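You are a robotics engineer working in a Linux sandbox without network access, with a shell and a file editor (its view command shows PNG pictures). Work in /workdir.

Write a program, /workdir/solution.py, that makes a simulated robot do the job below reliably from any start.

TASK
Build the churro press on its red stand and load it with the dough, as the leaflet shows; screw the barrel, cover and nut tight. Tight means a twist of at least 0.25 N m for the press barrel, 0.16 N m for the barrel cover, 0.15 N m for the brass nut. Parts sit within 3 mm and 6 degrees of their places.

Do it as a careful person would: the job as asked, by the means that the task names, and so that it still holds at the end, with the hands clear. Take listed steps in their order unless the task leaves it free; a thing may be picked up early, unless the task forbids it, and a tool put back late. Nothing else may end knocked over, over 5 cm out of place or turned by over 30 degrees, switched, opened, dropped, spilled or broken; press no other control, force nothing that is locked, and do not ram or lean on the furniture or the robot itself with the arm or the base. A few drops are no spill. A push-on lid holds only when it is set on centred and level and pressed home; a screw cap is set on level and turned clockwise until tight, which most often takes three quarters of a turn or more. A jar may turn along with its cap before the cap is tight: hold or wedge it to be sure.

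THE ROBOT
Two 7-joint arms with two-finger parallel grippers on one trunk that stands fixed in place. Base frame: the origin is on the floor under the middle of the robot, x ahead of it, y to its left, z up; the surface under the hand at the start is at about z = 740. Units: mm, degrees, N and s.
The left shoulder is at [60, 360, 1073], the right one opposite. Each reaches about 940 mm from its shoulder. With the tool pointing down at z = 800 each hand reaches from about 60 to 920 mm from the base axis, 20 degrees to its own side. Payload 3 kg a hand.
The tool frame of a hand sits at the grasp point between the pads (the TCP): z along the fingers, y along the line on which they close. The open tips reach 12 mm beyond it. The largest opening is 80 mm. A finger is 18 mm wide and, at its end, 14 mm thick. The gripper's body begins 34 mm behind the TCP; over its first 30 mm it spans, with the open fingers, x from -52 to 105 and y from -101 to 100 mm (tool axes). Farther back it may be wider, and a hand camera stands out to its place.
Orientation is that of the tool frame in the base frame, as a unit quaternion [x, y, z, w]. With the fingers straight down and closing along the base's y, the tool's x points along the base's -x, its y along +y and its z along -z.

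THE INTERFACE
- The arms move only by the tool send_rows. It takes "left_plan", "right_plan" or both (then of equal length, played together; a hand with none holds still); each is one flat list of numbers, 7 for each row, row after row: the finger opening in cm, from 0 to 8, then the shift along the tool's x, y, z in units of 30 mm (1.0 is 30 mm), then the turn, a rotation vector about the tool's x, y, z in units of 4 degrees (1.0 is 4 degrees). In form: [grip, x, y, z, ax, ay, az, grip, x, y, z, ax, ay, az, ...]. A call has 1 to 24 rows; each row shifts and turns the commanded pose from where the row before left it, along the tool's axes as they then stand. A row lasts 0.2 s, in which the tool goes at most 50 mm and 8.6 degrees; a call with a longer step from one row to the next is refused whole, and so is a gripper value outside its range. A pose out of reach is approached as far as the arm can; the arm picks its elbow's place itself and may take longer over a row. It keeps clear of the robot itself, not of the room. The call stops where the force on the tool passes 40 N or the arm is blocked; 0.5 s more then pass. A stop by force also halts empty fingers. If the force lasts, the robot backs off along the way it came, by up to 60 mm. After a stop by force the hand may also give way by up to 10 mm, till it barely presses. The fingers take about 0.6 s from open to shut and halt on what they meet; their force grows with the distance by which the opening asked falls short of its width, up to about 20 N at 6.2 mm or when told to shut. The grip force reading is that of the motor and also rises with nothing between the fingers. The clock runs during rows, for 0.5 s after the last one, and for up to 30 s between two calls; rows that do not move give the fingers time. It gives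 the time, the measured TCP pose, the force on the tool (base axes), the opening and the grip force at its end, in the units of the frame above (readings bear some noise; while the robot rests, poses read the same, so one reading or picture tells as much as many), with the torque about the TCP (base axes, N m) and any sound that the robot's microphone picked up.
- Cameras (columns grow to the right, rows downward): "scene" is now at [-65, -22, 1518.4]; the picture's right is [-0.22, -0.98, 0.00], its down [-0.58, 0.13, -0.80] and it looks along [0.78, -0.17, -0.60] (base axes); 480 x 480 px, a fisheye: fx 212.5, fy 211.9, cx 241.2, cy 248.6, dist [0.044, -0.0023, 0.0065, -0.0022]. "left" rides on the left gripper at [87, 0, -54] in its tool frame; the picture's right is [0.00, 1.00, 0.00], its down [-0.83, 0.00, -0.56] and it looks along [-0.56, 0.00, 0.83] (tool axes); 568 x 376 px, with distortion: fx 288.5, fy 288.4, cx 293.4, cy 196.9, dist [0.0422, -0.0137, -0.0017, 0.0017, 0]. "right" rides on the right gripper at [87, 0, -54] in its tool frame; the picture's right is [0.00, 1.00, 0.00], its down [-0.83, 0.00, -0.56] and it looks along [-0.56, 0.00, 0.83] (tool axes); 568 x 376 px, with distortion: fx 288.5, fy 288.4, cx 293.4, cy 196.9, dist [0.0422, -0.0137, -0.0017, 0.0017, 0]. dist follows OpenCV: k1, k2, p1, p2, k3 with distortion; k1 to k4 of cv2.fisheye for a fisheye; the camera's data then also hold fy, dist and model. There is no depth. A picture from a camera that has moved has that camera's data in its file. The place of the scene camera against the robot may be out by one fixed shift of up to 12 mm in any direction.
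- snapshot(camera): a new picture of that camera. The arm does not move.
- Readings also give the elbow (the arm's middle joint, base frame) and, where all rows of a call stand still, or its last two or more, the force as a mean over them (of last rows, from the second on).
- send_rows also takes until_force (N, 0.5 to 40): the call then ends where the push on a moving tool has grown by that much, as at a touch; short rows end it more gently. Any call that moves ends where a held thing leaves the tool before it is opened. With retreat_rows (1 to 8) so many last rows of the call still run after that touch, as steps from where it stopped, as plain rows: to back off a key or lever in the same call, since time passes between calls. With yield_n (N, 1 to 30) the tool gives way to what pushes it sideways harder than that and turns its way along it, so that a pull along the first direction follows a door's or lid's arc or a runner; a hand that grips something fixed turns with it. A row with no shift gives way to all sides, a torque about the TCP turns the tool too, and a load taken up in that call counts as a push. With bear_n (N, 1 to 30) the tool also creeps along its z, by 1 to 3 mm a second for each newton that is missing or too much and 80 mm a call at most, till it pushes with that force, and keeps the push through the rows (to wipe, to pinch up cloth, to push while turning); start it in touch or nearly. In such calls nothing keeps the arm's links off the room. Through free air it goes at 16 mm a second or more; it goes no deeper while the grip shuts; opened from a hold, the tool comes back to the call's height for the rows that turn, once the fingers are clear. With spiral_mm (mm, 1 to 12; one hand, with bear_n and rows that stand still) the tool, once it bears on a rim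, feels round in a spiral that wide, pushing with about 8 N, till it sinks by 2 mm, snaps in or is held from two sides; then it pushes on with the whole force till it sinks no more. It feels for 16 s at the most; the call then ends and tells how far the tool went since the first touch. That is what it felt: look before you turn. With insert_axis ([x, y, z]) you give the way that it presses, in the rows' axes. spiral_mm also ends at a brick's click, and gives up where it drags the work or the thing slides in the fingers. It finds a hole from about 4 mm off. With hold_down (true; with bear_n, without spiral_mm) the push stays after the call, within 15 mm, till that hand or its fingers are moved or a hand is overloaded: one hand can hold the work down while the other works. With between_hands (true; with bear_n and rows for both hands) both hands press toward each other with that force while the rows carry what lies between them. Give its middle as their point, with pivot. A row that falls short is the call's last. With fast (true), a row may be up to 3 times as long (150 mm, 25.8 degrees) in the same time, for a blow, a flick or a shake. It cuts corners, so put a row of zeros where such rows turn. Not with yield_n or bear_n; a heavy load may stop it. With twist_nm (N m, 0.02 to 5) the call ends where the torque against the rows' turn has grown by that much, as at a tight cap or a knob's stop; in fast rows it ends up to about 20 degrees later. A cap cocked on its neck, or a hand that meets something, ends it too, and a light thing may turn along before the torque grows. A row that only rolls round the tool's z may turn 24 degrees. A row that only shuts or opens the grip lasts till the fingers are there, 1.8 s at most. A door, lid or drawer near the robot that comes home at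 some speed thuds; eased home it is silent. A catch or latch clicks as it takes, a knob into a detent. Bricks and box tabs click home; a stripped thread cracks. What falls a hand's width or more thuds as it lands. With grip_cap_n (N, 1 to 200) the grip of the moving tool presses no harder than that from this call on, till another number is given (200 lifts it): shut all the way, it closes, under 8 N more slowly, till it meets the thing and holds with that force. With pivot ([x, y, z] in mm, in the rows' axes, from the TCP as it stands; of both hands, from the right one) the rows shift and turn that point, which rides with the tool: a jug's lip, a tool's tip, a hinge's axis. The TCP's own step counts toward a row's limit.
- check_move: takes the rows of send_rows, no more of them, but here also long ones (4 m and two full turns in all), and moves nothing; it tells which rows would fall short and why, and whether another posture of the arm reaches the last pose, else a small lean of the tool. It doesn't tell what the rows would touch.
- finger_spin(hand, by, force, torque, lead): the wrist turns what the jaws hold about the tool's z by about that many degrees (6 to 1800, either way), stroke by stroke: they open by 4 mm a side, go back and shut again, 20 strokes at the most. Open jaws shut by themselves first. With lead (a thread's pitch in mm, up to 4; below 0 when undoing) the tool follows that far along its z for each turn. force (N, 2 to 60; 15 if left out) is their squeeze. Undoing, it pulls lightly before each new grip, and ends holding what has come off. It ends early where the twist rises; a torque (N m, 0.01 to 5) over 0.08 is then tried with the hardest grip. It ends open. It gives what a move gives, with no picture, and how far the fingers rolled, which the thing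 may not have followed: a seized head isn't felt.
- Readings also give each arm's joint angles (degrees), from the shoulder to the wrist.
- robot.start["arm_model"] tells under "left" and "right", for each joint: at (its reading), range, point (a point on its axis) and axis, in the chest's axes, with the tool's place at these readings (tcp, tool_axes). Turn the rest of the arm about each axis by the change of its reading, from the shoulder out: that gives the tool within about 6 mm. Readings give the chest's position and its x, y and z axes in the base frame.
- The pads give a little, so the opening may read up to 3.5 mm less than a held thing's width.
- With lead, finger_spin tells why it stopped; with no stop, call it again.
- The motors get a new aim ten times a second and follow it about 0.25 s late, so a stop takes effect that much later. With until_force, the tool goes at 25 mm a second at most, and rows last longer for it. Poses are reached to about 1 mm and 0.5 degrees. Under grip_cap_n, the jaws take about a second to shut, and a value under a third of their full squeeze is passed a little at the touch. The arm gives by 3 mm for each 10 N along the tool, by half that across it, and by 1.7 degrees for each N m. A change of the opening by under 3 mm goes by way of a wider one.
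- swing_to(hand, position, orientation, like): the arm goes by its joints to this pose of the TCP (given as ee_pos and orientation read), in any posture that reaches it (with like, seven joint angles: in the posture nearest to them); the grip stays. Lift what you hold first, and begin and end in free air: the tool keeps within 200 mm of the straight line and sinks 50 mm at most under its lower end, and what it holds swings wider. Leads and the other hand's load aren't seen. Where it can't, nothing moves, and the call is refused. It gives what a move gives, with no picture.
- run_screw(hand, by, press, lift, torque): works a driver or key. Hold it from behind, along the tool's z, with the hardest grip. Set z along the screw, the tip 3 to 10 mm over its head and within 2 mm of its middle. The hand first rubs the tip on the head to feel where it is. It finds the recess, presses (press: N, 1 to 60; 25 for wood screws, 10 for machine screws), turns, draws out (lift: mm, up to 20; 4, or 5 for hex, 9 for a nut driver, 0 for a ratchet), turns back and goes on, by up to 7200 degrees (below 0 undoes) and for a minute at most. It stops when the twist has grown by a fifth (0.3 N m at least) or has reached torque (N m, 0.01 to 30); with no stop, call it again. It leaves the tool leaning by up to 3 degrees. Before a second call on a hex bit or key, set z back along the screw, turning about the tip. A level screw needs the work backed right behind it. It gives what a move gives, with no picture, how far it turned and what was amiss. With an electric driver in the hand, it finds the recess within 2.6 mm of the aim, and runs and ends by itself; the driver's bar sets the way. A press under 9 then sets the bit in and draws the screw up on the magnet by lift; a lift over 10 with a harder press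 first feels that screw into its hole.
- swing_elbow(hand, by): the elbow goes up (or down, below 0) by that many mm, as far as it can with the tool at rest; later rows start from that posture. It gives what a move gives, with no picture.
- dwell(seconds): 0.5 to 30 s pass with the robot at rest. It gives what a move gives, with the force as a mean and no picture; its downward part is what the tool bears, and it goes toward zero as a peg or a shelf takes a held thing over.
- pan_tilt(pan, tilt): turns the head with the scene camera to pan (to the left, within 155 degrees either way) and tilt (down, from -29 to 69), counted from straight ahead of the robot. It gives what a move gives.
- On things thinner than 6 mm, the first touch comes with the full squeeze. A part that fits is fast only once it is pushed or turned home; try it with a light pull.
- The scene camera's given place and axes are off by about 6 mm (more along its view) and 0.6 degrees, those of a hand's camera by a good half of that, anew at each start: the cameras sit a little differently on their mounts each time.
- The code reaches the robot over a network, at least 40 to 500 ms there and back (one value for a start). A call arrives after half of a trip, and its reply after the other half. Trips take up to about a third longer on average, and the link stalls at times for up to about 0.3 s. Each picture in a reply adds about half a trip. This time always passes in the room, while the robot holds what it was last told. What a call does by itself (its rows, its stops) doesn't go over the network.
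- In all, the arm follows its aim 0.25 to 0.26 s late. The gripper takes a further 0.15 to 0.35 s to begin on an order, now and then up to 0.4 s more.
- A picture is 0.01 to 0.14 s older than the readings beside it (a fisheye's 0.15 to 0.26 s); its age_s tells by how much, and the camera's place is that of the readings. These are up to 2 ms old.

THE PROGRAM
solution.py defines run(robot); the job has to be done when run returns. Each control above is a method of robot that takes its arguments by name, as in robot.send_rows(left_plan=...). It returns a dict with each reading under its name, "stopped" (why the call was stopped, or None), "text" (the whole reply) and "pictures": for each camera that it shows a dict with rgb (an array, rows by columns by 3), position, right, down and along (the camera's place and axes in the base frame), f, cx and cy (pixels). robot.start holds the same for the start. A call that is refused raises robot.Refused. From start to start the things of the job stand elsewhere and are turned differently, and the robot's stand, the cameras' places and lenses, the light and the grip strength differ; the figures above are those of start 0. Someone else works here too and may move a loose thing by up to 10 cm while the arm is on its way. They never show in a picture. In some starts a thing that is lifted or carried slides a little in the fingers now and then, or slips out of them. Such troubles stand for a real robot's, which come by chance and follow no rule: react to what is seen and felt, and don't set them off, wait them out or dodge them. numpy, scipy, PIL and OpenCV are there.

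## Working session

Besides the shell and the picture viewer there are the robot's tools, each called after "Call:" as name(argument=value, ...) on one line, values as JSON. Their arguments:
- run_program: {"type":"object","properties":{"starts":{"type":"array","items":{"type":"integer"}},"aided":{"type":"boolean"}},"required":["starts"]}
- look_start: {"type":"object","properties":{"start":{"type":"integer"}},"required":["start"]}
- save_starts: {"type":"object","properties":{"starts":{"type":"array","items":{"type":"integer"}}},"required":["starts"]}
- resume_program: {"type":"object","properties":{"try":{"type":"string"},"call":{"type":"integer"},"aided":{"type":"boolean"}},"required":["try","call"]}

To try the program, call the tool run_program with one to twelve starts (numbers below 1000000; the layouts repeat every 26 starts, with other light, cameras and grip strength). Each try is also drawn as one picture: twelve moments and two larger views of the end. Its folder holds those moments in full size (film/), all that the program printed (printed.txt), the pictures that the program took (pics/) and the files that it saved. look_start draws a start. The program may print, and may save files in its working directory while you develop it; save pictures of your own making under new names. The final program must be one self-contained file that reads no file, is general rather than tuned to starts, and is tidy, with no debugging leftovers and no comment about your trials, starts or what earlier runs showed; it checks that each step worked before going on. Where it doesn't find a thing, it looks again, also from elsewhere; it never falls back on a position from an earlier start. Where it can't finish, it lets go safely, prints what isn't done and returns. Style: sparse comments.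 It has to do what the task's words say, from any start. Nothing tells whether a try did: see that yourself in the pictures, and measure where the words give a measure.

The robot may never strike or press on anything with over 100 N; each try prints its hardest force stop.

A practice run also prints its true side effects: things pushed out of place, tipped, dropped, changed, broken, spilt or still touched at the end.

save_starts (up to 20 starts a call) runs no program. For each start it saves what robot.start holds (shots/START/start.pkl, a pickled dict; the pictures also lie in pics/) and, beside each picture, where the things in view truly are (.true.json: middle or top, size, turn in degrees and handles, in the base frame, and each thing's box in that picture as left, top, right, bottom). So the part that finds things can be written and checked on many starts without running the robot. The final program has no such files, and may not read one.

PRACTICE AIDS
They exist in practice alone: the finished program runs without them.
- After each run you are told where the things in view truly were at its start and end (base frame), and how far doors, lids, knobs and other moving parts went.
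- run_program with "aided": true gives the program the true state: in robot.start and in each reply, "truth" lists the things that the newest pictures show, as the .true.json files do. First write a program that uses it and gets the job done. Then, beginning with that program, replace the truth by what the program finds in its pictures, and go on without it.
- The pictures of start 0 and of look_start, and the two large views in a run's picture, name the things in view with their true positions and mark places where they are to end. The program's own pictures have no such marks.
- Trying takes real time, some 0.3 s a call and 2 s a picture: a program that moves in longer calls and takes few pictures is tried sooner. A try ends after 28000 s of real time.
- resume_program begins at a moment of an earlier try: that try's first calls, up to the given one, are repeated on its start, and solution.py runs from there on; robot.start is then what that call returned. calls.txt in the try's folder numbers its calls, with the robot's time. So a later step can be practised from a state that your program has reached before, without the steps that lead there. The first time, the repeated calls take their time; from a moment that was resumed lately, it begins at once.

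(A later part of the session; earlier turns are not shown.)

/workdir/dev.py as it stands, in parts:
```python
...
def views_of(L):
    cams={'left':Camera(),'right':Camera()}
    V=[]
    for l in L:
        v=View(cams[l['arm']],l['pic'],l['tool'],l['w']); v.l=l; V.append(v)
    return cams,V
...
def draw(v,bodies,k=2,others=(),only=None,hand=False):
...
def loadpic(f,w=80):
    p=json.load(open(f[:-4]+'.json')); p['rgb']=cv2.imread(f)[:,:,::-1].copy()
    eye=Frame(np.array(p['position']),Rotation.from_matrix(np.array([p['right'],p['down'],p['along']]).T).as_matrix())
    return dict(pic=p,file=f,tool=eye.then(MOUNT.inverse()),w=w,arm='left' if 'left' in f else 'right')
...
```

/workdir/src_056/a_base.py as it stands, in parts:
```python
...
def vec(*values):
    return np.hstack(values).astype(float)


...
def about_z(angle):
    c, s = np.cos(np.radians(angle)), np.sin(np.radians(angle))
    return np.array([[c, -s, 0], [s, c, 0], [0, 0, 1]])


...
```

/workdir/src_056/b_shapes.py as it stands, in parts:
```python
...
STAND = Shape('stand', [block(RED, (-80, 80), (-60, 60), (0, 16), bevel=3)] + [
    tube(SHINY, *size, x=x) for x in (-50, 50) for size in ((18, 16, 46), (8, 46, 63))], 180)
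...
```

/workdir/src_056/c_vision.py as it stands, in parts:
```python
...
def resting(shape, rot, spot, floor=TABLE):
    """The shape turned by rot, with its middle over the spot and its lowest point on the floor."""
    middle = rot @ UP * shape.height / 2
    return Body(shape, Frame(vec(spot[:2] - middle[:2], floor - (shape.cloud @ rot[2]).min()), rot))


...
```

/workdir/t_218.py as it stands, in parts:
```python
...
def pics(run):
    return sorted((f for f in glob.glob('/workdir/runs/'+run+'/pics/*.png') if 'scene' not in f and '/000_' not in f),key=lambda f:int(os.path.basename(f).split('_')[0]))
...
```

Call:
run_program(starts=[220,221,222,223,224,225,226,227,228,229,230,231])

```text
start 220: the program ran to its end; ended at 960 s after 512 calls; force stops 0; side effects: none; picture: runs/056_start220/film.png
truly, at the start (base frame, mm): press stand middle [610.0, 23.0, 772.0], turned -92.0 degrees; nozzle collar middle [711.0, 193.0, 753.0], turned -6.0 degrees; star nozzle middle [478.0, 116.0, 747.0], turned -120.0 degrees; sealing ring middle [496.0, 358.0, 743.0], turned 83.0 degrees; dough roll middle [886.0, 346.0, 761.0], turned -68.0 degrees; press plunger middle [604.0, -129.0, 808.0], turned -56.0 degrees; wooden handle middle [809.0, -174.0, 747.0], turned -59.0 degrees; press barrel middle [617.0, 319.0, 797.0], turned -161.0 degrees; barrel cover middle [783.0, 98.0, 752.0], turned -152.0 degrees; brass nut middle [793.0, -49.0, 750.0], turned -176.0 degrees; dough board middle [777.0, 349.0, 746.0], turned -68.0 degrees
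truly, at the end (base frame, mm): press stand middle [610.0, 23.0, 772.0], turned -92.0 degrees; nozzle collar middle [610.0, 23.0, 799.0], turned -93.0 degrees; sealing ring middle [611.0, 22.0, 801.0], turned 123.0 degrees; press plunger middle [610.0, 23.0, 948.0], turned 172.0 degrees; wooden handle middle [610.0, 23.0, 995.0], turned 88.0 degrees; press barrel middle [610.0, 23.0, 861.0], turned -156.0 degrees; barrel cover middle [610.0, 23.0, 921.0], turned 40.0 degrees; brass nut middle [610.0, 23.0, 1011.0], turned 13.0 degrees
press barrel: tight at 0.49 N m
dough: the dough is not where it was
barrel cover: tight at 0.47 N m
brass nut: tight at 0.18 N m
brass nut: tight at 0.22 N m
The press is built, loaded and screwed tight.

start 221: the program ran to its end; ended at 949 s after 422 calls; force stops 0; side effects: none; picture: runs/056_start221/film.png
truly, at the start (base frame, mm): press stand middle [697.0, 44.0, 772.0], turned 0.0 degrees; nozzle collar middle [550.0, -152.0, 753.0], turned 158.0 degrees; star nozzle middle [719.0, 328.0, 747.0], turned -108.0 degrees; sealing ring middle [524.0, 326.0, 743.0], turned 100.0 degrees; dough roll middle [566.0, 249.0, 769.0], turned -164.0 degrees; press plunger middle [702.0, -455.0, 808.0], turned -45.0 degrees; wooden handle middle [602.0, -318.0, 747.0], turned -162.0 degrees; press barrel middle [483.0, 128.0, 797.0], turned -126.0 degrees; barrel cover middle [423.0, -237.0, 752.0], turned -12.0 degrees; dough board middle [660.0, 220.0, 746.0], turned -90.0 degrees
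truly, at the end (base frame, mm): press stand middle [697.0, 44.0, 772.0], turned 1.0 degrees; nozzle collar middle [697.0, 44.0, 799.0], turned -180.0 degrees; sealing ring middle [698.0, 43.0, 801.0], turned 109.0 degrees; wooden handle middle [697.0, 43.0, 995.0], turned -180.0 degrees; press barrel middle [697.0, 44.0, 861.0], turned 82.0 degrees; barrel cover middle [697.0, 44.0, 921.0], turned -158.0 degrees; brass nut middle [697.0, 43.0, 1011.0], turned 152.0 degrees
press barrel: tight at 0.59 N m
barrel cover: tight at 0.39 N m
brass nut: tight at 0.18 N m
brass nut: tight at 0.25 N m
The press is built, loaded and screwed tight.

start 222: the program ran to its end; ended at 1010 s after 433 calls; force stops 0; side effects: none; picture: runs/056_start222/film.png
truly, at the start (base frame, mm): press stand middle [620.0, 20.0, 772.0], turned -90.0 degrees; nozzle collar middle [544.0, 230.0, 753.0], turned -93.0 degrees; star nozzle middle [764.0, 372.0, 747.0], turned 91.0 degrees; sealing ring middle [363.0, 115.0, 743.0], turned -48.0 degrees; dough roll middle [497.0, 46.0, 769.0], turned 77.0 degrees; press plunger middle [671.0, -127.0, 808.0], turned 138.0 degrees; wooden handle middle [449.0, -142.0, 747.0], turned 137.0 degrees; press barrel middle [746.0, -7.0, 797.0], turned -96.0 degrees; barrel cover middle [625.0, -353.0, 752.0], turned 61.0 degrees; brass nut middle [643.0, -202.0, 750.0], turned -23.0 degrees; dough board middle [660.0, 320.0, 746.0], turned -90.0 degrees
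truly, at the end (base frame, mm): press stand middle [620.0, 20.0, 772.0], turned -90.0 degrees; nozzle collar middle [620.0, 20.0, 799.0], turned -91.0 degrees; press plunger middle [620.0, 21.0, 948.0], turned 1.0 degrees; wooden handle middle [620.0, 21.0, 995.0], turned -91.0 degrees; press barrel middle [620.0, 20.0, 861.0], turned 69.0 degrees; barrel cover middle [620.0, 20.0, 921.0], turned -115.0 degrees; brass nut middle [620.0, 21.0, 1011.0], turned 61.0 degrees
press barrel: tight at 0.44 N m
barrel cover: tight at 0.43 N m
brass nut: tight at 0.18 N m
brass nut: tight at 0.21 N m
The press is built, loaded and screwed tight.

start 223: the program ran to its end; ended at 962 s after 429 calls; force stops 0; side effects: none; picture: runs/056_start223/film.png
truly, at the start (base frame, mm): press stand middle [586.0, -36.0, 772.0], turned -148.0 degrees; nozzle collar middle [481.0, 145.0, 753.0], turned 6.0 degrees; star nozzle middle [506.0, 404.0, 747.0], turned 64.0 degrees; sealing ring middle [666.0, 477.0, 743.0], turned -83.0 degrees; dough roll middle [707.0, 484.0, 773.0], turned -168.0 degrees; press plunger middle [767.0, -94.0, 808.0], turned 175.0 degrees; wooden handle middle [601.0, -254.0, 747.0], turned -72.0 degrees; press barrel middle [738.0, 241.0, 797.0], turned 168.0 degrees; barrel cover middle [662.0, 110.0, 752.0], turned 82.0 degrees; brass nut middle [701.0, -255.0, 750.0], turned 37.0 degrees; dough board middle [710.0, 370.0, 746.0], turned -90.0 degrees
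truly, at the end (base frame, mm): press stand middle [586.0, -36.0, 772.0], turned -148.0 degrees; nozzle collar middle [585.0, -36.0, 799.0], turned 31.0 degrees; press plunger middle [586.0, -36.0, 948.0], turned 35.0 degrees; wooden handle middle [586.0, -36.0, 995.0], turned -148.0 degrees; press barrel middle [585.0, -36.0, 861.0], turned -25.0 degrees; barrel cover middle [585.0, -36.0, 921.0], turned -73.0 degrees
press barrel: tight at 0.50 N m
barrel cover: tight at 0.78 N m
brass nut: tight at 0.18 N m
brass nut: tight at 0.24 N m
The press is built, loaded and screwed tight.

start 224: the program ran to its end; ended at 974 s after 468 calls; force stops 0; side effects: none; picture: runs/056_start224/film.png
truly, at the start (base frame, mm): press stand middle [586.0, 45.0, 772.0], turned -96.0 degrees; nozzle collar middle [406.0, 27.0, 753.0], turned 69.0 degrees; star nozzle middle [482.0, 447.0, 747.0], turned 21.0 degrees; sealing ring middle [528.0, 246.0, 743.0], turned -47.0 degrees; dough roll middle [704.0, 166.0, 761.0], turned -169.0 degrees; press plunger middle [470.0, -342.0, 808.0], turned -94.0 degrees; wooden handle middle [582.0, -327.0, 747.0], turned -86.0 degrees; press barrel middle [742.0, -19.0, 797.0], turned 136.0 degrees; barrel cover middle [596.0, -168.0, 752.0], turned -29.0 degrees; brass nut middle [498.0, -179.0, 750.0], turned 47.0 degrees; dough board middle [662.0, 296.0, 746.0], turned -109.0 degrees; churro press leaflet middle [927.0, -39.0, 873.0], turned -85.0 degrees
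truly, at the end (base frame, mm): press stand middle [586.0, 45.0, 772.0], turned -96.0 degrees; nozzle collar middle [586.0, 45.0, 799.0], turned 83.0 degrees; sealing ring middle [586.0, 46.0, 801.0], turned -53.0 degrees; press plunger middle [586.0, 46.0, 948.0], turned 177.0 degrees; wooden handle middle [586.0, 46.0, 995.0], turned -97.0 degrees; press barrel middle [586.0, 45.0, 861.0], turned -4.0 degrees; barrel cover middle [586.0, 45.0, 921.0], turned 149.0 degrees; brass nut middle [586.0, 46.0, 1011.0], turned -168.0 degrees
press barrel: tight at 0.45 N m
barrel cover: tight at 0.43 N m
brass nut: tight at 0.19 N m
brass nut: tight at 0.23 N m
The press is built, loaded and screwed tight.

start 225: the program ran to its end; ended at 1237 s after 826 calls; force stops 0; side effects: none; picture: runs/056_start225/film.png
truly, at the start (base frame, mm): press stand middle [725.0, -130.0, 772.0], turned 169.0 degrees; nozzle collar middle [461.0, 4.0, 753.0], turned 145.0 degrees; star nozzle middle [585.0, -143.0, 747.0], turned 159.0 degrees; sealing ring middle [564.0, 367.0, 743.0], turned -137.0 degrees; dough roll middle [752.0, 158.0, 769.0], turned 83.0 degrees; press plunger middle [578.0, -19.0, 808.0], turned 43.0 degrees; wooden handle middle [660.0, -311.0, 747.0], turned -84.0 degrees; press barrel middle [698.0, 48.0, 797.0], turned 60.0 degrees; barrel cover middle [483.0, -186.0, 752.0], turned -44.0 degrees; brass nut middle [598.0, -274.0, 750.0], turned -37.0 degrees; dough board middle [660.0, 170.0, 746.0], turned -90.0 degrees
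truly, at the end (base frame, mm): press stand middle [725.0, -130.0, 772.0], turned 169.0 degrees; nozzle collar middle [724.0, -129.0, 799.0], turned 169.0 degrees; sealing ring middle [724.0, -129.0, 801.0], turned 23.0 degrees; dough roll middle [722.0, -131.0, 851.0], turned -128.0 degrees; press plunger middle [724.0, -129.0, 948.0], turned 70.0 degrees; wooden handle middle [724.0, -129.0, 995.0], turned -11.0 degrees; press barrel middle [724.0, -129.0, 861.0], turned -98.0 degrees; barrel cover middle [724.0, -129.0, 921.0], turned 137.0 degrees; brass nut middle [724.0, -129.0, 1011.0], turned -134.0 degrees
press barrel: tight at 0.40 N m
barrel cover: tight at 0.40 N m
brass nut: tight at 0.18 N m
brass nut: tight at 0.21 N m
The press is built, loaded and screwed tight.

start 226: the program ran to its end; ended at 1042 s after 471 calls; force stops 0; side effects: none; picture: runs/056_start226/film.png
truly, at the start (base frame, mm): press stand middle [453.0, -3.0, 772.0], turned 107.0 degrees; nozzle collar middle [439.0, 185.0, 753.0], turned 116.0 degrees; star nozzle middle [756.0, 109.0, 747.0], turned 122.0 degrees; sealing ring middle [466.0, 572.0, 743.0], turned 149.0 degrees; dough roll middle [650.0, 251.0, 761.0], turned -120.0 degrees; press plunger middle [639.0, 18.0, 808.0], turned 51.0 degrees; wooden handle middle [434.0, -248.0, 747.0], turned -174.0 degrees; press barrel middle [408.0, 312.0, 797.0], turned -91.0 degrees; barrel cover middle [638.0, -89.0, 752.0], turned 35.0 degrees; dough board middle [569.0, 344.0, 746.0], turned -120.0 degrees; churro press leaflet middle [916.0, 136.0, 873.0], turned -95.0 degrees; cinnamon sugar jar middle [990.0, -350.0, 805.0], turned -98.0 degrees
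truly, at the end (base frame, mm): press stand middle [453.0, -3.0, 772.0], turned 107.0 degrees; nozzle collar middle [453.0, -4.0, 799.0], turned 106.0 degrees; sealing ring middle [454.0, -4.0, 801.0], turned 108.0 degrees; press plunger middle [454.0, -4.0, 948.0], turned -77.0 degrees; wooden handle middle [454.0, -4.0, 995.0], turned -75.0 degrees; press barrel middle [453.0, -4.0, 861.0], turned 127.0 degrees; barrel cover middle [453.0, -4.0, 921.0], turned -102.0 degrees; brass nut middle [454.0, -4.0, 1011.0], turned -75.0 degrees; dough board middle [569.0, 344.0, 746.0], turned -120.0 degrees
press barrel: tight at 0.51 N m
barrel cover: tight at 0.34 N m
brass nut: tight at 0.21 N m
brass nut: tight at 0.19 N m
The press is built, loaded and screwed tight.

start 227: the program ran to its end; ended at 727 s after 385 calls; force stops 0; side effects: none; picture: runs/056_start227/film.png
truly, at the start (base frame, mm): press stand middle [487.0, 126.0, 772.0], turned -166.0 degrees; nozzle collar middle [687.0, 6.0, 753.0], turned 134.0 degrees; star nozzle middle [645.0, 242.0, 747.0], turned 19.0 degrees; sealing ring middle [588.0, 322.0, 743.0], turned -73.0 degrees; dough roll middle [764.0, 261.0, 769.0], turned -40.0 degrees; press plunger middle [721.0, 142.0, 808.0], turned -158.0 degrees; wooden handle middle [741.0, -234.0, 747.0], turned -69.0 degrees; press barrel middle [803.0, 54.0, 797.0], turned -81.0 degrees; barrel cover middle [560.0, -58.0, 752.0], turned -125.0 degrees; brass nut middle [510.0, -281.0, 750.0], turned 37.0 degrees; dough board middle [710.0, 370.0, 746.0], turned -90.0 degrees
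truly, at the end (base frame, mm): press stand middle [487.0, 126.0, 772.0], turned -166.0 degrees; nozzle collar middle [488.0, 126.0, 799.0], turned -167.0 degrees; sealing ring middle [488.0, 126.0, 801.0], turned -79.0 degrees; press plunger middle [488.0, 127.0, 948.0], turned 17.0 degrees; wooden handle middle [488.0, 126.0, 995.0], turned 16.0 degrees; press barrel middle [488.0, 126.0, 861.0], turned -43.0 degrees; barrel cover middle [488.0, 126.0, 921.0], turned 102.0 degrees; brass nut middle [488.0, 127.0, 1011.0], turned 108.0 degrees
press barrel: tight at 0.48 N m
barrel cover: tight at 0.73 N m
brass nut: tight at 0.18 N m
brass nut: tight at 0.21 N m
The press is built, loaded and screwed tight.

start 228: the program ran to its end; ended at 1202 s after 574 calls; force stops 0; side effects: none; picture: runs/056_start228/film.png
truly, at the start (base frame, mm): press stand middle [547.0, -41.0, 772.0], turned -141.0 degrees; nozzle collar middle [619.0, 237.0, 753.0], turned -93.0 degrees; star nozzle middle [754.0, -17.0, 747.0], turned -83.0 degrees; dough roll middle [764.0, 348.0, 781.0], turned -29.0 degrees; press plunger middle [723.0, -95.0, 808.0], turned 1.0 degrees; wooden handle middle [834.0, -52.0, 747.0], turned -92.0 degrees; press barrel middle [720.0, 144.0, 797.0], turned -15.0 degrees; barrel cover middle [648.0, -252.0, 752.0], turned 147.0 degrees; brass nut middle [504.0, -284.0, 750.0], turned 52.0 degrees; dough board middle [775.0, 306.0, 746.0], turned -104.0 degrees
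truly, at the end (base frame, mm): press stand middle [547.0, -41.0, 772.0], turned -141.0 degrees; nozzle collar middle [546.0, -41.0, 799.0], turned 38.0 degrees; wooden handle middle [546.0, -40.0, 995.0], turned -142.0 degrees; press barrel middle [546.0, -41.0, 861.0], turned 142.0 degrees; barrel cover middle [546.0, -41.0, 921.0], turned -4.0 degrees; brass nut middle [546.0, -41.0, 1011.0], turned 144.0 degrees
nozzle collar: the nozzle collar has shifted in the fingers
star nozzle: the star nozzle slipped out of the fingers
press barrel: tight at 0.51 N m
barrel cover: the barrel cover slipped out of the fingers
barrel cover: tight at 0.49 N m
brass nut: tight at 0.18 N m
brass nut: tight at 0.22 N m
The press is built, loaded and screwed tight.

start 229: the program ran to its end; ended at 1263 s after 594 calls; force stops 0; side effects: none; picture: runs/056_start229/film.png
truly, at the start (base frame, mm): press stand middle [719.0, 33.0, 772.0], turned 84.0 degrees; nozzle collar middle [556.0, 141.0, 753.0], turned -135.0 degrees; star nozzle middle [516.0, 310.0, 747.0], turned -32.0 degrees; sealing ring middle [512.0, 510.0, 743.0], turned 7.0 degrees; dough roll middle [614.0, 477.0, 769.0], turned -60.0 degrees; press plunger middle [476.0, -357.0, 808.0], turned 105.0 degrees; wooden handle middle [713.0, -150.0, 747.0], turned -68.0 degrees; press barrel middle [679.0, 171.0, 797.0], turned -165.0 degrees; barrel cover middle [403.0, 37.0, 752.0], turned 11.0 degrees; brass nut middle [513.0, -18.0, 750.0], turned -86.0 degrees; dough board middle [660.0, 370.0, 746.0], turned -90.0 degrees
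truly, at the end (base frame, mm): press stand middle [719.0, 33.0, 772.0], turned 84.0 degrees; nozzle collar middle [719.0, 33.0, 799.0], turned -96.0 degrees; sealing ring middle [719.0, 32.0, 801.0], turned 61.0 degrees; press plunger middle [720.0, 33.0, 948.0], turned -98.0 degrees; wooden handle middle [720.0, 33.0, 995.0], turned -95.0 degrees; press barrel middle [719.0, 33.0, 861.0], turned -150.0 degrees; barrel cover middle [719.0, 33.0, 921.0], turned -100.0 degrees; brass nut middle [720.0, 33.0, 1011.0], turned 86.0 degrees; dough board middle [660.0, 370.0, 746.0], turned -90.0 degrees
press barrel: tight at 0.61 N m
plunger: the plunger slipped out of the fingers
plunger: the plunger slipped out of the fingers
plunger: the plunger has shifted in the fingers
barrel cover: tight at 0.39 N m
brass nut: tight at 0.18 N m
brass nut: tight at 0.23 N m
The press is built, loaded and screwed tight.

start 230: the program ran to its end; ended at 975 s after 516 calls; force stops 0; side effects: none; picture: runs/056_start230/film.png
truly, at the start (base frame, mm): press stand middle [485.0, -113.0, 772.0], turned -85.0 degrees; nozzle collar middle [505.0, 93.0, 753.0], turned -85.0 degrees; star nozzle middle [444.0, 295.0, 747.0], turned -38.0 degrees; sealing ring middle [633.0, 365.0, 743.0], turned 51.0 degrees; dough roll middle [756.0, 172.0, 762.0], turned -61.0 degrees; press plunger middle [706.0, -21.0, 808.0], turned -146.0 degrees; wooden handle middle [581.0, -379.0, 747.0], turned -106.0 degrees; press barrel middle [446.0, 210.0, 797.0], turned -82.0 degrees; barrel cover middle [604.0, -217.0, 752.0], turned 75.0 degrees; brass nut middle [670.0, -111.0, 750.0], turned 39.0 degrees; dough board middle [652.0, 142.0, 746.0], turned -58.0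 degrees
truly, at the end (base frame, mm): press stand middle [485.0, -113.0, 772.0], turned -85.0 degrees; nozzle collar middle [485.0, -113.0, 799.0], turned -86.0 degrees; sealing ring middle [485.0, -113.0, 801.0], turned 50.0 degrees; press plunger middle [486.0, -113.0, 948.0], turned 92.0 degrees; wooden handle middle [486.0, -113.0, 995.0], turned -86.0 degrees; press barrel middle [485.0, -113.0, 861.0], turned 128.0 degrees; barrel cover middle [485.0, -113.0, 921.0], turned -117.0 degrees; brass nut middle [486.0, -113.0, 1011.0], turned 157.0 degrees
star nozzle: the star nozzle is not where it was
press barrel: tight at 0.49 N m
barrel cover: tight at 0.34 N m
brass nut: tight at 0.18 N m
brass nut: tight at 0.25 N m
The press is built, loaded and screwed tight.

start 231: the program ran to its end; ended at 996 s after 536 calls; force stops 0; side effects: none; picture: runs/056_start231/film.png
truly, at the start (base frame, mm): press stand middle [744.0, 149.0, 772.0], turned -5.0 degrees; nozzle collar middle [517.0, 23.0, 753.0], turned 51.0 degrees; star nozzle middle [412.0, 227.0, 747.0], turned 1.0 degrees; sealing ring middle [750.0, 444.0, 743.0], turned 120.0 degrees; dough roll middle [591.0, 419.0, 769.0], turned 179.0 degrees; press plunger middle [427.0, -124.0, 808.0], turned -174.0 degrees; wooden handle middle [767.0, -151.0, 747.0], turned -116.0 degrees; press barrel middle [510.0, 215.0, 797.0], turned -69.0 degrees; barrel cover middle [646.0, -201.0, 752.0], turned 105.0 degrees; brass nut middle [609.0, -325.0, 750.0], turned 148.0 degrees; dough board middle [660.0, 320.0, 746.0], turned -90.0 degrees; churro press leaflet middle [948.0, -2.0, 873.0], turned -91.0 degrees
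truly, at the end (base frame, mm): press stand middle [688.0, 157.0, 772.0], turned -5.0 degrees; nozzle collar middle [689.0, 157.0, 799.0], turned 174.0 degrees; sealing ring middle [689.0, 156.0, 801.0], turned 124.0 degrees; press plunger middle [689.0, 158.0, 948.0], turned -100.0 degrees; wooden handle middle [689.0, 158.0, 995.0], turned -6.0 degrees; press barrel middle [689.0, 157.0, 861.0], turned 48.0 degrees; barrel cover middle [689.0, 157.0, 921.0], turned -160.0 degrees; brass nut middle [689.0, 158.0, 1011.0], turned 7.0 degrees
nozzle collar: the nozzle collar has shifted in the fingers
nozzle collar: the nozzle collar has shifted in the fingers
nozzle collar: the nozzle collar has shifted in the fingers
nozzle collar: the nozzle collar has shifted in the fingers
press barrel: tight at 0.45 N m
barrel cover: tight at 0.30 N m
brass nut: tight at 0.21 N m
brass nut: tight at 0.18 N m
The press is built, loaded and screwed tight.
```

View /workdir/runs/056_start231/film.png

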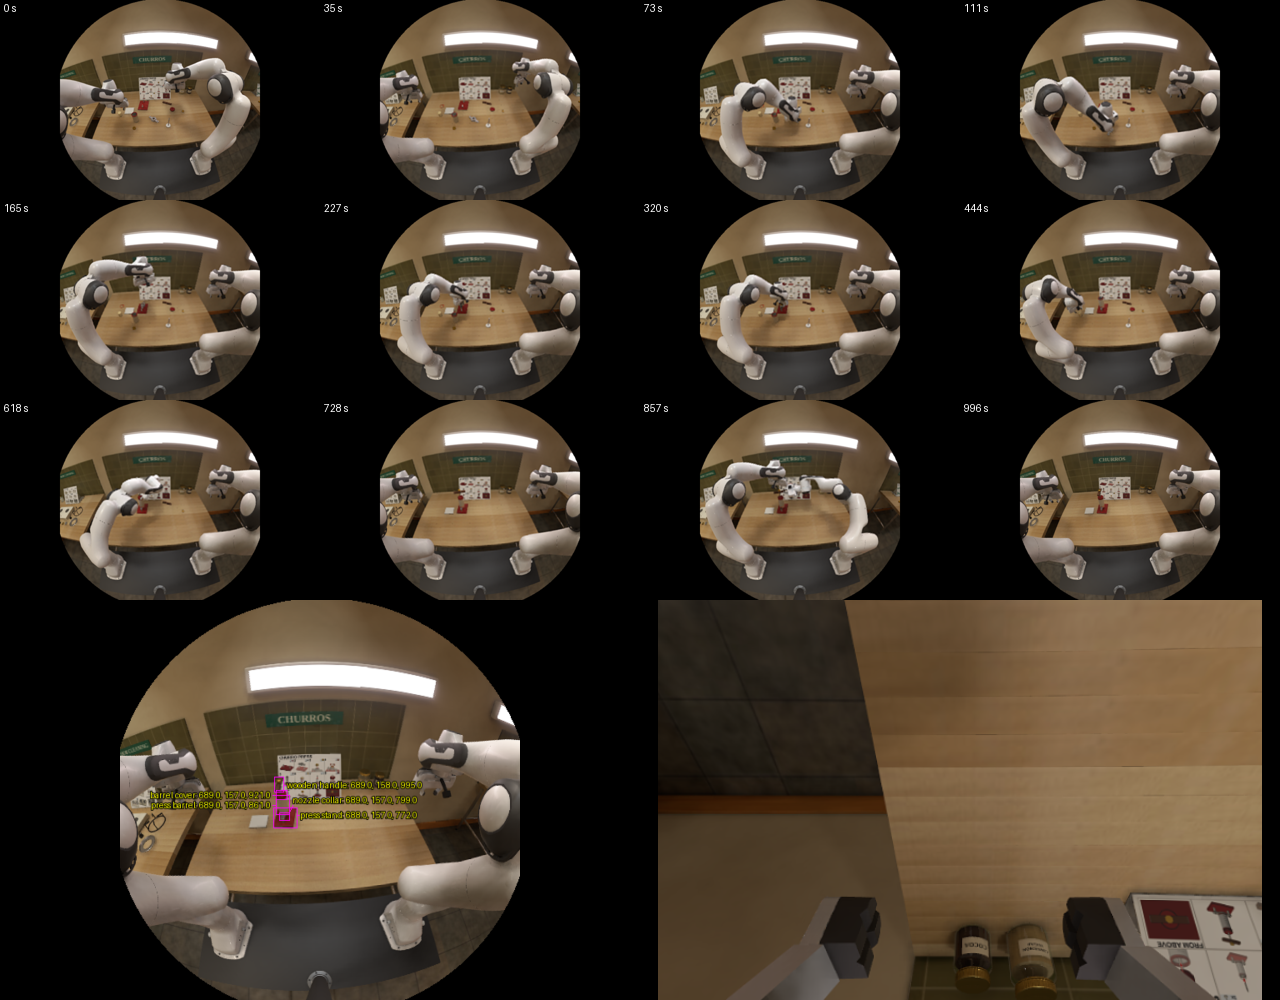

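```bash
cd /workdir && ls runs/056_start231 runs/056_start231/film && ls runs/056_start231/pics | head -100 | tr '\n' ' ' && head -80 runs/056_start231/calls.txt | cut -c1-200; cat t_218.py
```

```text
runs/056_start231:
calls.txt
film
film.png
pics
printed.txt
solution.py

runs/056_start231/film:
00_0s.png
01_35s.png
02_73s.png
03_111s.png
04_165s.png
05_227s.png
06_320s.png
07_444s.png
08_618s.png
09_728s.png
10_857s.png
11_996s.png
000_left.json 000_left.png 000_right.json 000_right.png 000_scene.json 000_scene.png 006_left.json 006_left.png 010_left.json 010_left.png 013_left.json 013_left.png 017_left.json 017_left.png 023_right.json 023_right.png 026_right.json 026_right.png 030_right.json 030_right.png 034_right.json 034_right.png 041_left.json 041_left.png 045_left.json 045_left.png 048_left.json 048_left.png 053_left.json 053_left.png 062_left.json 062_left.png 065_left.json 065_left.png 067_left.json 067_left.png 077_left.json 077_left.png 081_left.json 081_left.png 085_left.json 085_left.png 089_left.json 089_left.png 097_left.json 097_left.png 103_left.json 103_left.png 107_left.json 107_left.png 110_left.json 110_left.png 114_left.json 114_left.png 117_left.json 117_left.png 121_left.json 121_left.png 124_left.json 124_left.png 129_right.json 129_right.png 132_right.json 132_right.png 134_right.json 134_right.png 138_right.json 138_right.png 144_left.json 144_left.png 147_left.json 147_left.png 151_left.json 151_left.png 157_left.json 157_left.png 164_left.json 164_left.png 170_left.json 170_left.png 175_left.json 175_left.png 185_left.json 185_left.png 188_left.json 188_left.png 191_left.json 191_left.png 194_left.json 194_left.png 200_left.json 200_left.png 207_left.json 207_left.png 211_left.json 211_left.png 219_left.json 219_left.png 226_left.json 226_left.png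 1 3.0 s send_rows
2 4.1 s swing_to
3 6.0 s send_rows
4 7.0 s swing_to
5 7.1 s snapshot
6 9.7 s send_rows
7 11.0 s swing_to
8 11.2 s snapshot
9 13.5 s send_rows
10 14.5 s swing_to
11 14.6 s snapshot
12 17.6 s send_rows
13 18.5 s swing_to
14 18.7 s snapshot
15 21.0 s send_rows
16 21.9 s swing_to
17 23.4 s send_rows
18 24.4 s swing_to
19 24.5 s snapshot
20 27.1 s send_rows
21 28.4 s swing_to
22 28.6 s snapshot
23 30.9 s send_rows
24 31.9 s swing_to
25 32.1 s snapshot
26 35.0 s send_rows
27 35.9 s swing_to
28 36.1 s snapshot
29 44.4 s send_rows
30 45.3 s swing_to
31 49.8 s send_rows
32 50.9 s swing_to
33 51.1 s snapshot
34 54.6 s send_rows
35 55.9 s swing_to
36 56.0 s snapshot
37 59.6 s send_rows
38 60.9 s swing_to
39 61.0 s snapshot
40 66.6 s send_rows
41 67.6 s swing_to
42 67.8 s snapshot
43 68.9 s send_rows
44 71.2 s send_rows
45 73.1 s send_rows
46 74.8 s send_rows
47 78.1 s send_rows
48 79.5 s swing_to
49 79.6 s snapshot
50 85.0 s send_rows
51 85.2 s snapshot
52 86.6 s send_rows
53 86.8 s snapshot
54 88.3 s send_rows
55 90.7 s send_rows
56 91.8 s send_rows
57 93.1 s send_rows
58 94.8 s send_rows
59 98.9 s send_rows
60 100.1 s swing_to
61 100.2 s snapshot
62 104.2 s send_rows
63 105.5 s swing_to
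64 105.7 s snapshot
65 109.7 s send_rows
66 111.1 s swing_to
67 111.2 s snapshot
68 116.7 s send_rows
69 118.2 s swing_to
70 118.4 s snapshot
71 119.6 s send_rows
72 121.8 s send_rows
73 123.7 s send_rows
74 125.4 s send_rows
75 130.1 s send_rows
76 131.2 s swing_to
77 131.4 s snapshot
78 133.3 s send_rows
79 134.4 s send_rows
80 137.4 s send_rows
from dev import *
def pics(run):
    return sorted((f for f in glob.glob('/workdir/runs/'+run+'/pics/*.png') if 'scene' not in f and '/000_' not in f),key=lambda f:int(os.path.basename(f).split('_')[0]))
if __name__=='__main__':
    fs=pics('051_start218')[:8]
    cams,V=views_of([loadpic(f) for f in fs])
    sc=Scene(); sc.find_all(V)
    print([s.name for s in sc.missing], {k:(c.table,c.error) for k,c in cams.items()})
    b=resting(DOUGH,np.eye(3),vec(473,253))
    for v in V:
        print(v.l['file'][-14:], v.evidence(b,sc.others()), crispness(b,[v],sc.others()))
    print(credence(b,V,sc.others()),likeness(b,V,sc.others()))
    for s,p in proposals(DOUGH,np.eye(3),V,WORKTOP,15): print(s,p.middle)
    ims=[]
    for v in V[:4]:
        t=np.uint8(v.tints[CREAM]*255)
        ims.append(np.hstack([draw(v,[b],k=1),cv2.cvtColor(t,cv2.COLOR_GRAY2BGR)]))
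    cv2.imwrite('view.png',np.vstack(ims[:3]))
```

```bash
cd /workdir && export OMP_NUM_THREADS=1 OPENBLAS_NUM_THREADS=1 && cat dev.py | head -60 && cat > t_231.py <<'E'
from dev import *
from t_218 import pics
fs=['/workdir/runs/056_start231/pics/000_left.png','/workdir/runs/056_start231/pics/000_right.png']+pics('056_start231')[:10]
cams,V=views_of([loadpic(f) for f in fs])
a=resting(STAND,about_z(-5),vec(744,149)); b=resting(STAND,about_z(-5),vec(688,157))
ims=[]
for f,v in zip(fs,V):
    im=draw(v,[a,b],k=1); cv2.putText(im,os.path.basename(f),(5,20),0,0.6,(255,255,255),2); ims.append(im)
cv2.imwrite('view.png',np.vstack([np.hstack(ims[i:i+3]) for i in range(0,12,3)]))
E
python t_231.py
```

```text
import json,glob,pickle,sys,os,time
SRC=''.join(open(f).read() for f in sorted(glob.glob('/workdir/'+os.environ.get('SRC','src')+'/[a-c]_*.py')) if 'motion' not in f)
exec(compile(SRC,'SRC','exec'))
np.set_printoptions(precision=2, suppress=True, linewidth=200)
SH=dict(stand=STAND,collar=COLLAR,nozzle=NOZZLE,ring=RING,barrel=BARREL,roll=DOUGH,plunger=PLUNGER,cover=COVER,handle=HANDLE,nut=NUT,board=BOARD)
def tbody(t):
    sh=SH.get(t['name'].split()[-1])
    if sh is None: return None
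    R=about_z(t['yaw'])
    if t['tilt']>3: R=about_z(t['yaw'])@about_y(t['tilt'])
    c=np.array(t['centre'],float)
    H={STAND:64,NUT:19}.get(sh,sh.height)
    pos=c-R[:,2]*H/2
    if t['tilt']<=1:
        for z in (740,752):
            if abs(pos[2]-z)<1: pos[2]=z
    return Body(sh,Frame(pos,R))
def loadrun(d):
    L=json.load(open(d+'/log.json'))
    fs=sorted(f for f in glob.glob(d+'/pics/*.png') if 'scene' not in f and '/000_' not in f)
    for l,f in zip(L,fs):
        p=json.load(open(f[:-4]+'.json')); p['rgb']=cv2.imread(f)[:,:,::-1].copy(); l['pic']=p; l['file']=f
        l['tool']=Frame(np.array(l['pos']),np.array(l['rot']))
    return L
RUNS=sorted(glob.glob('/workdir/runs/019_*')+glob.glob('/workdir/runs/020_*'))
def views_of(L):
    cams={'left':Camera(),'right':Camera()}
    V=[]
    for l in L:
        v=View(cams[l['arm']],l['pic'],l['tool'],l['w']); v.l=l; V.append(v)
    return cams,V
def truths(L):
    T={}
    for l in L:
        for t in l['truth']: T[t['name'].split()[-1]]=t
    return T
def draw(v,bodies,k=2,others=(),only=None,hand=False):
    im=cv2.resize(v.l['pic']['rgb'][:,:,::-1],None,fx=k,fy=k,interpolation=cv2.INTER_CUBIC)
    for b in (only or bodies):
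        c=v.contour([b],[o for o in bodies if o is not b]+list(others))
        for p,i,o in zip(c.pixels,c.inner,c.outer):
            cv2.circle(im,tuple(np.round(((p+0.5)*k-0.5)*16).astype(int)),int(9*max(1,k/3)),(0,255,0) if i!=o and i<SHINY else (255,255,0),-1,cv2.LINE_AA,4)
    if hand:
        for p in v.project(v.hand.frame.points(v.hand.shape.rims[0])): cv2.circle(im,tuple(np.round(p*k).astype(int)),1,(255,0,255),-1)
    return im
def crop(v,b,bodies,size=300,pad=1.15):
    P=v.project(b.cloud); c=(P.min(0)+P.max(0))/2; h=max((P.max(0)-P.min(0)).max()/2*pad,12); k=size/2/h
    M=np.array([[k,0,size/2-c[0]*k],[0,k,size/2-c[1]*k]])
    im=cv2.warpAffine(v.l['pic']['rgb'][:,:,::-1],M,(size,size),flags=cv2.INTER_CUBIC)
    ct=v.contour([b],[o for o in bodies if o.shape is not b.shape])
    for p,i,o in zip(ct.pixels,ct.inner,ct.outer):
        cv2.circle(im,tuple(np.round((M@[*p,1])*16).astype(int)),11,(0,255,0) if i!=o and i<SHINY else (255,255,0),-1,cv2.LINE_AA,4)
    return im
MOUNT=Frame(vec(87,0,-54),Rotation.from_matrix(np.array([[0,1,0],[-0.83,0,-0.56],[-0.56,0,0.83]]).T).as_matrix())
def loadpic(f,w=80):
    p=json.load(open(f[:-4]+'.json')); p['rgb']=cv2.imread(f)[:,:,::-1].copy()
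    eye=Frame(np.array(p['position']),Rotation.from_matrix(np.array([p['right'],p['down'],p['along']]).T).as_matrix())
    return dict(pic=p,file=f,tool=eye.then(MOUNT.inverse()),w=w,arm='left' if 'left' in f else 'right')
ALL={s.name:s for s in [*SH.values(),LEAFLET]}
def loadshots(run):
```

View /workdir/view.png

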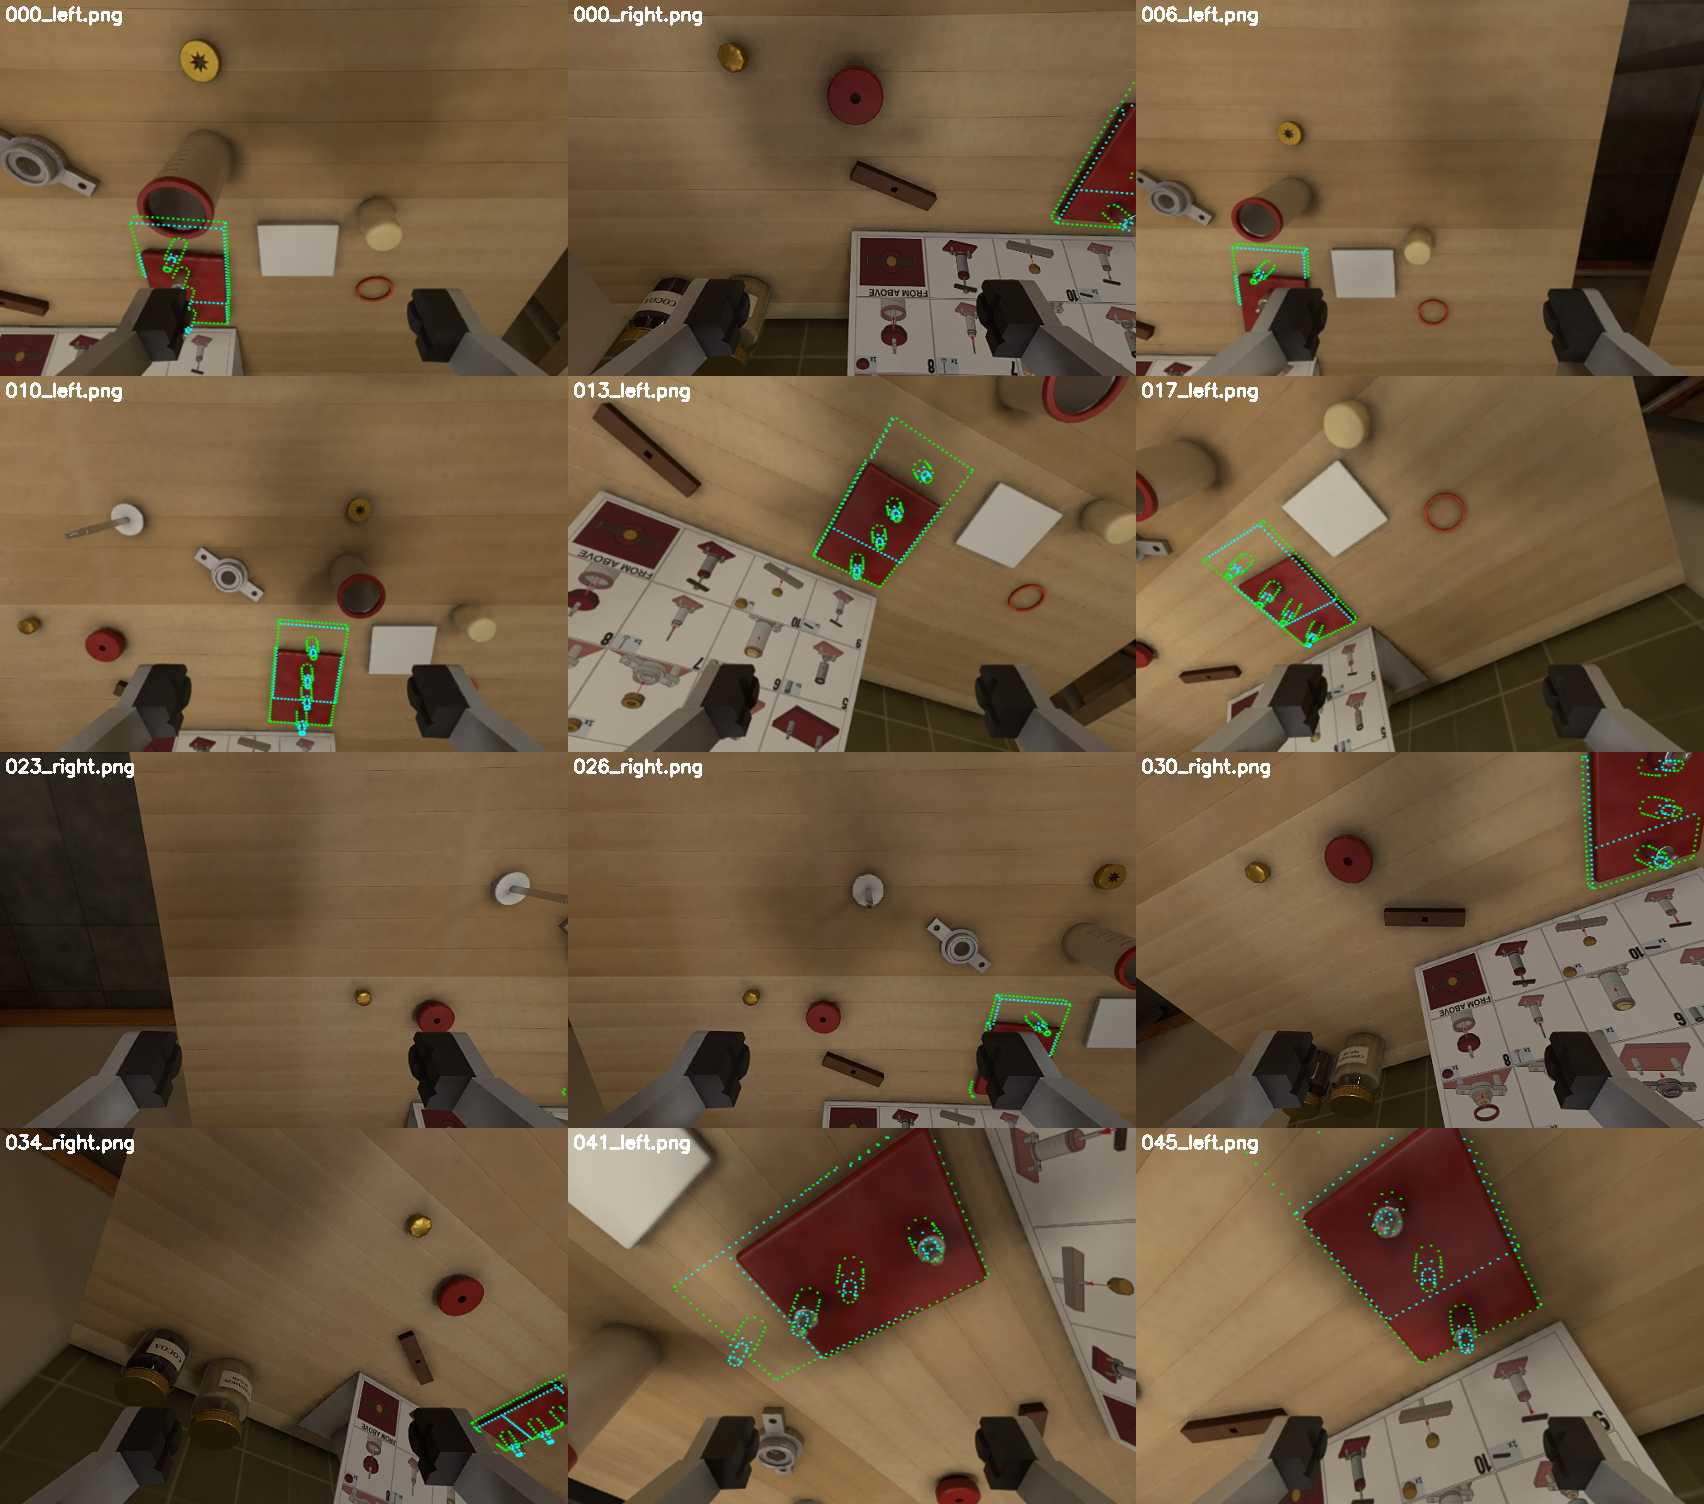

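```bash
cd /workdir && export OMP_NUM_THREADS=1 OPENBLAS_NUM_THREADS=1 && cat > t_231.py <<'E'
from dev import *
from t_218 import pics
i0=int(sys.argv[1])
fs=pics('056_start231')[i0:i0+20]
cams,V=views_of([loadpic(f) for f in fs])
a=resting(STAND,about_z(-5),vec(744,149)); b=resting(STAND,about_z(-5),vec(688,157))
ims=[]
for f,v in zip(fs,V):
    im=draw(v,[a],k=1); cv2.putText(im,os.path.basename(f),(5,20),0,0.6,(255,255,255),2); ims.append(cv2.resize(im,None,fx=.75,fy=.75,interpolation=cv2.INTER_AREA))
    print(os.path.basename(f), v.l['tool'].pos)
cv2.imwrite('view.png',np.vstack([np.hstack(ims[i:i+4]) for i in range(0,20,4)]))
E
python t_231.py 10; sed -n 80,130p runs/056_start231/calls.txt | tr '\n' ';'
```

```text
048_left.png [744.92 149.05 909.85]
053_left.png [518.1   22.25 800.59]
062_left.png [744.89 147.56 848.17]
065_left.png [390.38  58.57 795.69]
067_left.png [390.49  59.52 796.31]
077_left.png [391.29  59.87 815.21]
081_left.png [391.27  59.05 815.55]
085_left.png [390.42  59.3  814.75]
089_left.png [389.86  60.07 799.56]
097_left.png [744.67 147.65 847.1 ]
103_left.png [744.24 148.73 876.91]
107_left.png [744.66 147.29 876.68]
110_left.png [743.97 147.   876.52]
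114_left.png [ 430.86  439.17 1119.32]
117_left.png [ 430.79  128.89 1119.54]
121_left.png [ 660.31   90.13 1079.4 ]
124_left.png [ 680.96  469.15 1079.36]
129_right.png [ 429.55 -439.56 1119.81]
132_right.png [ 429.75 -129.67 1119.9 ]
134_right.png [ 659.62  -90.56 1080.15]
80 137.4 s send_rows;81 138.7 s swing_to;82 138.9 s snapshot;83 142.8 s send_rows;84 144.1 s swing_to;85 144.3 s snapshot;86 148.2 s send_rows;87 149.6 s swing_to;88 149.8 s snapshot;89 155.8 s send_rows;90 157.2 s swing_to;91 157.3 s snapshot;92 159.9 s send_rows;93 161.3 s swing_to;94 161.4 s snapshot;95 163.8 s send_rows;96 164.7 s swing_to;97 164.9 s snapshot;98 168.0 s send_rows;99 168.9 s swing_to;100 169.1 s snapshot;101 171.4 s send_rows;102 172.9 s send_rows;103 173.9 s swing_to;104 174.0 s snapshot;105 176.6 s send_rows;106 178.0 s swing_to;107 178.1 s snapshot;108 180.5 s send_rows;109 180.6 s snapshot;110 183.6 s send_rows;111 184.5 s swing_to;112 184.6 s snapshot;113 188.9 s send_rows;114 189.8 s swing_to;115 193.5 s send_rows;116 194.4 s swing_to;117 194.6 s snapshot;118 198.6 s send_rows;119 200.0 s swing_to;120 200.1 s snapshot;121 204.0 s send_rows;122 205.4 s swing_to;123 205.5 s snapshot;124 211.7 s send_rows;125 212.6 s send_rows;126 214.0 s swing_to;127 215.1 s swing_to;128 215.2 s snapshot;129 216.4 s send_rows;130 218.6 s send_rows;
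```

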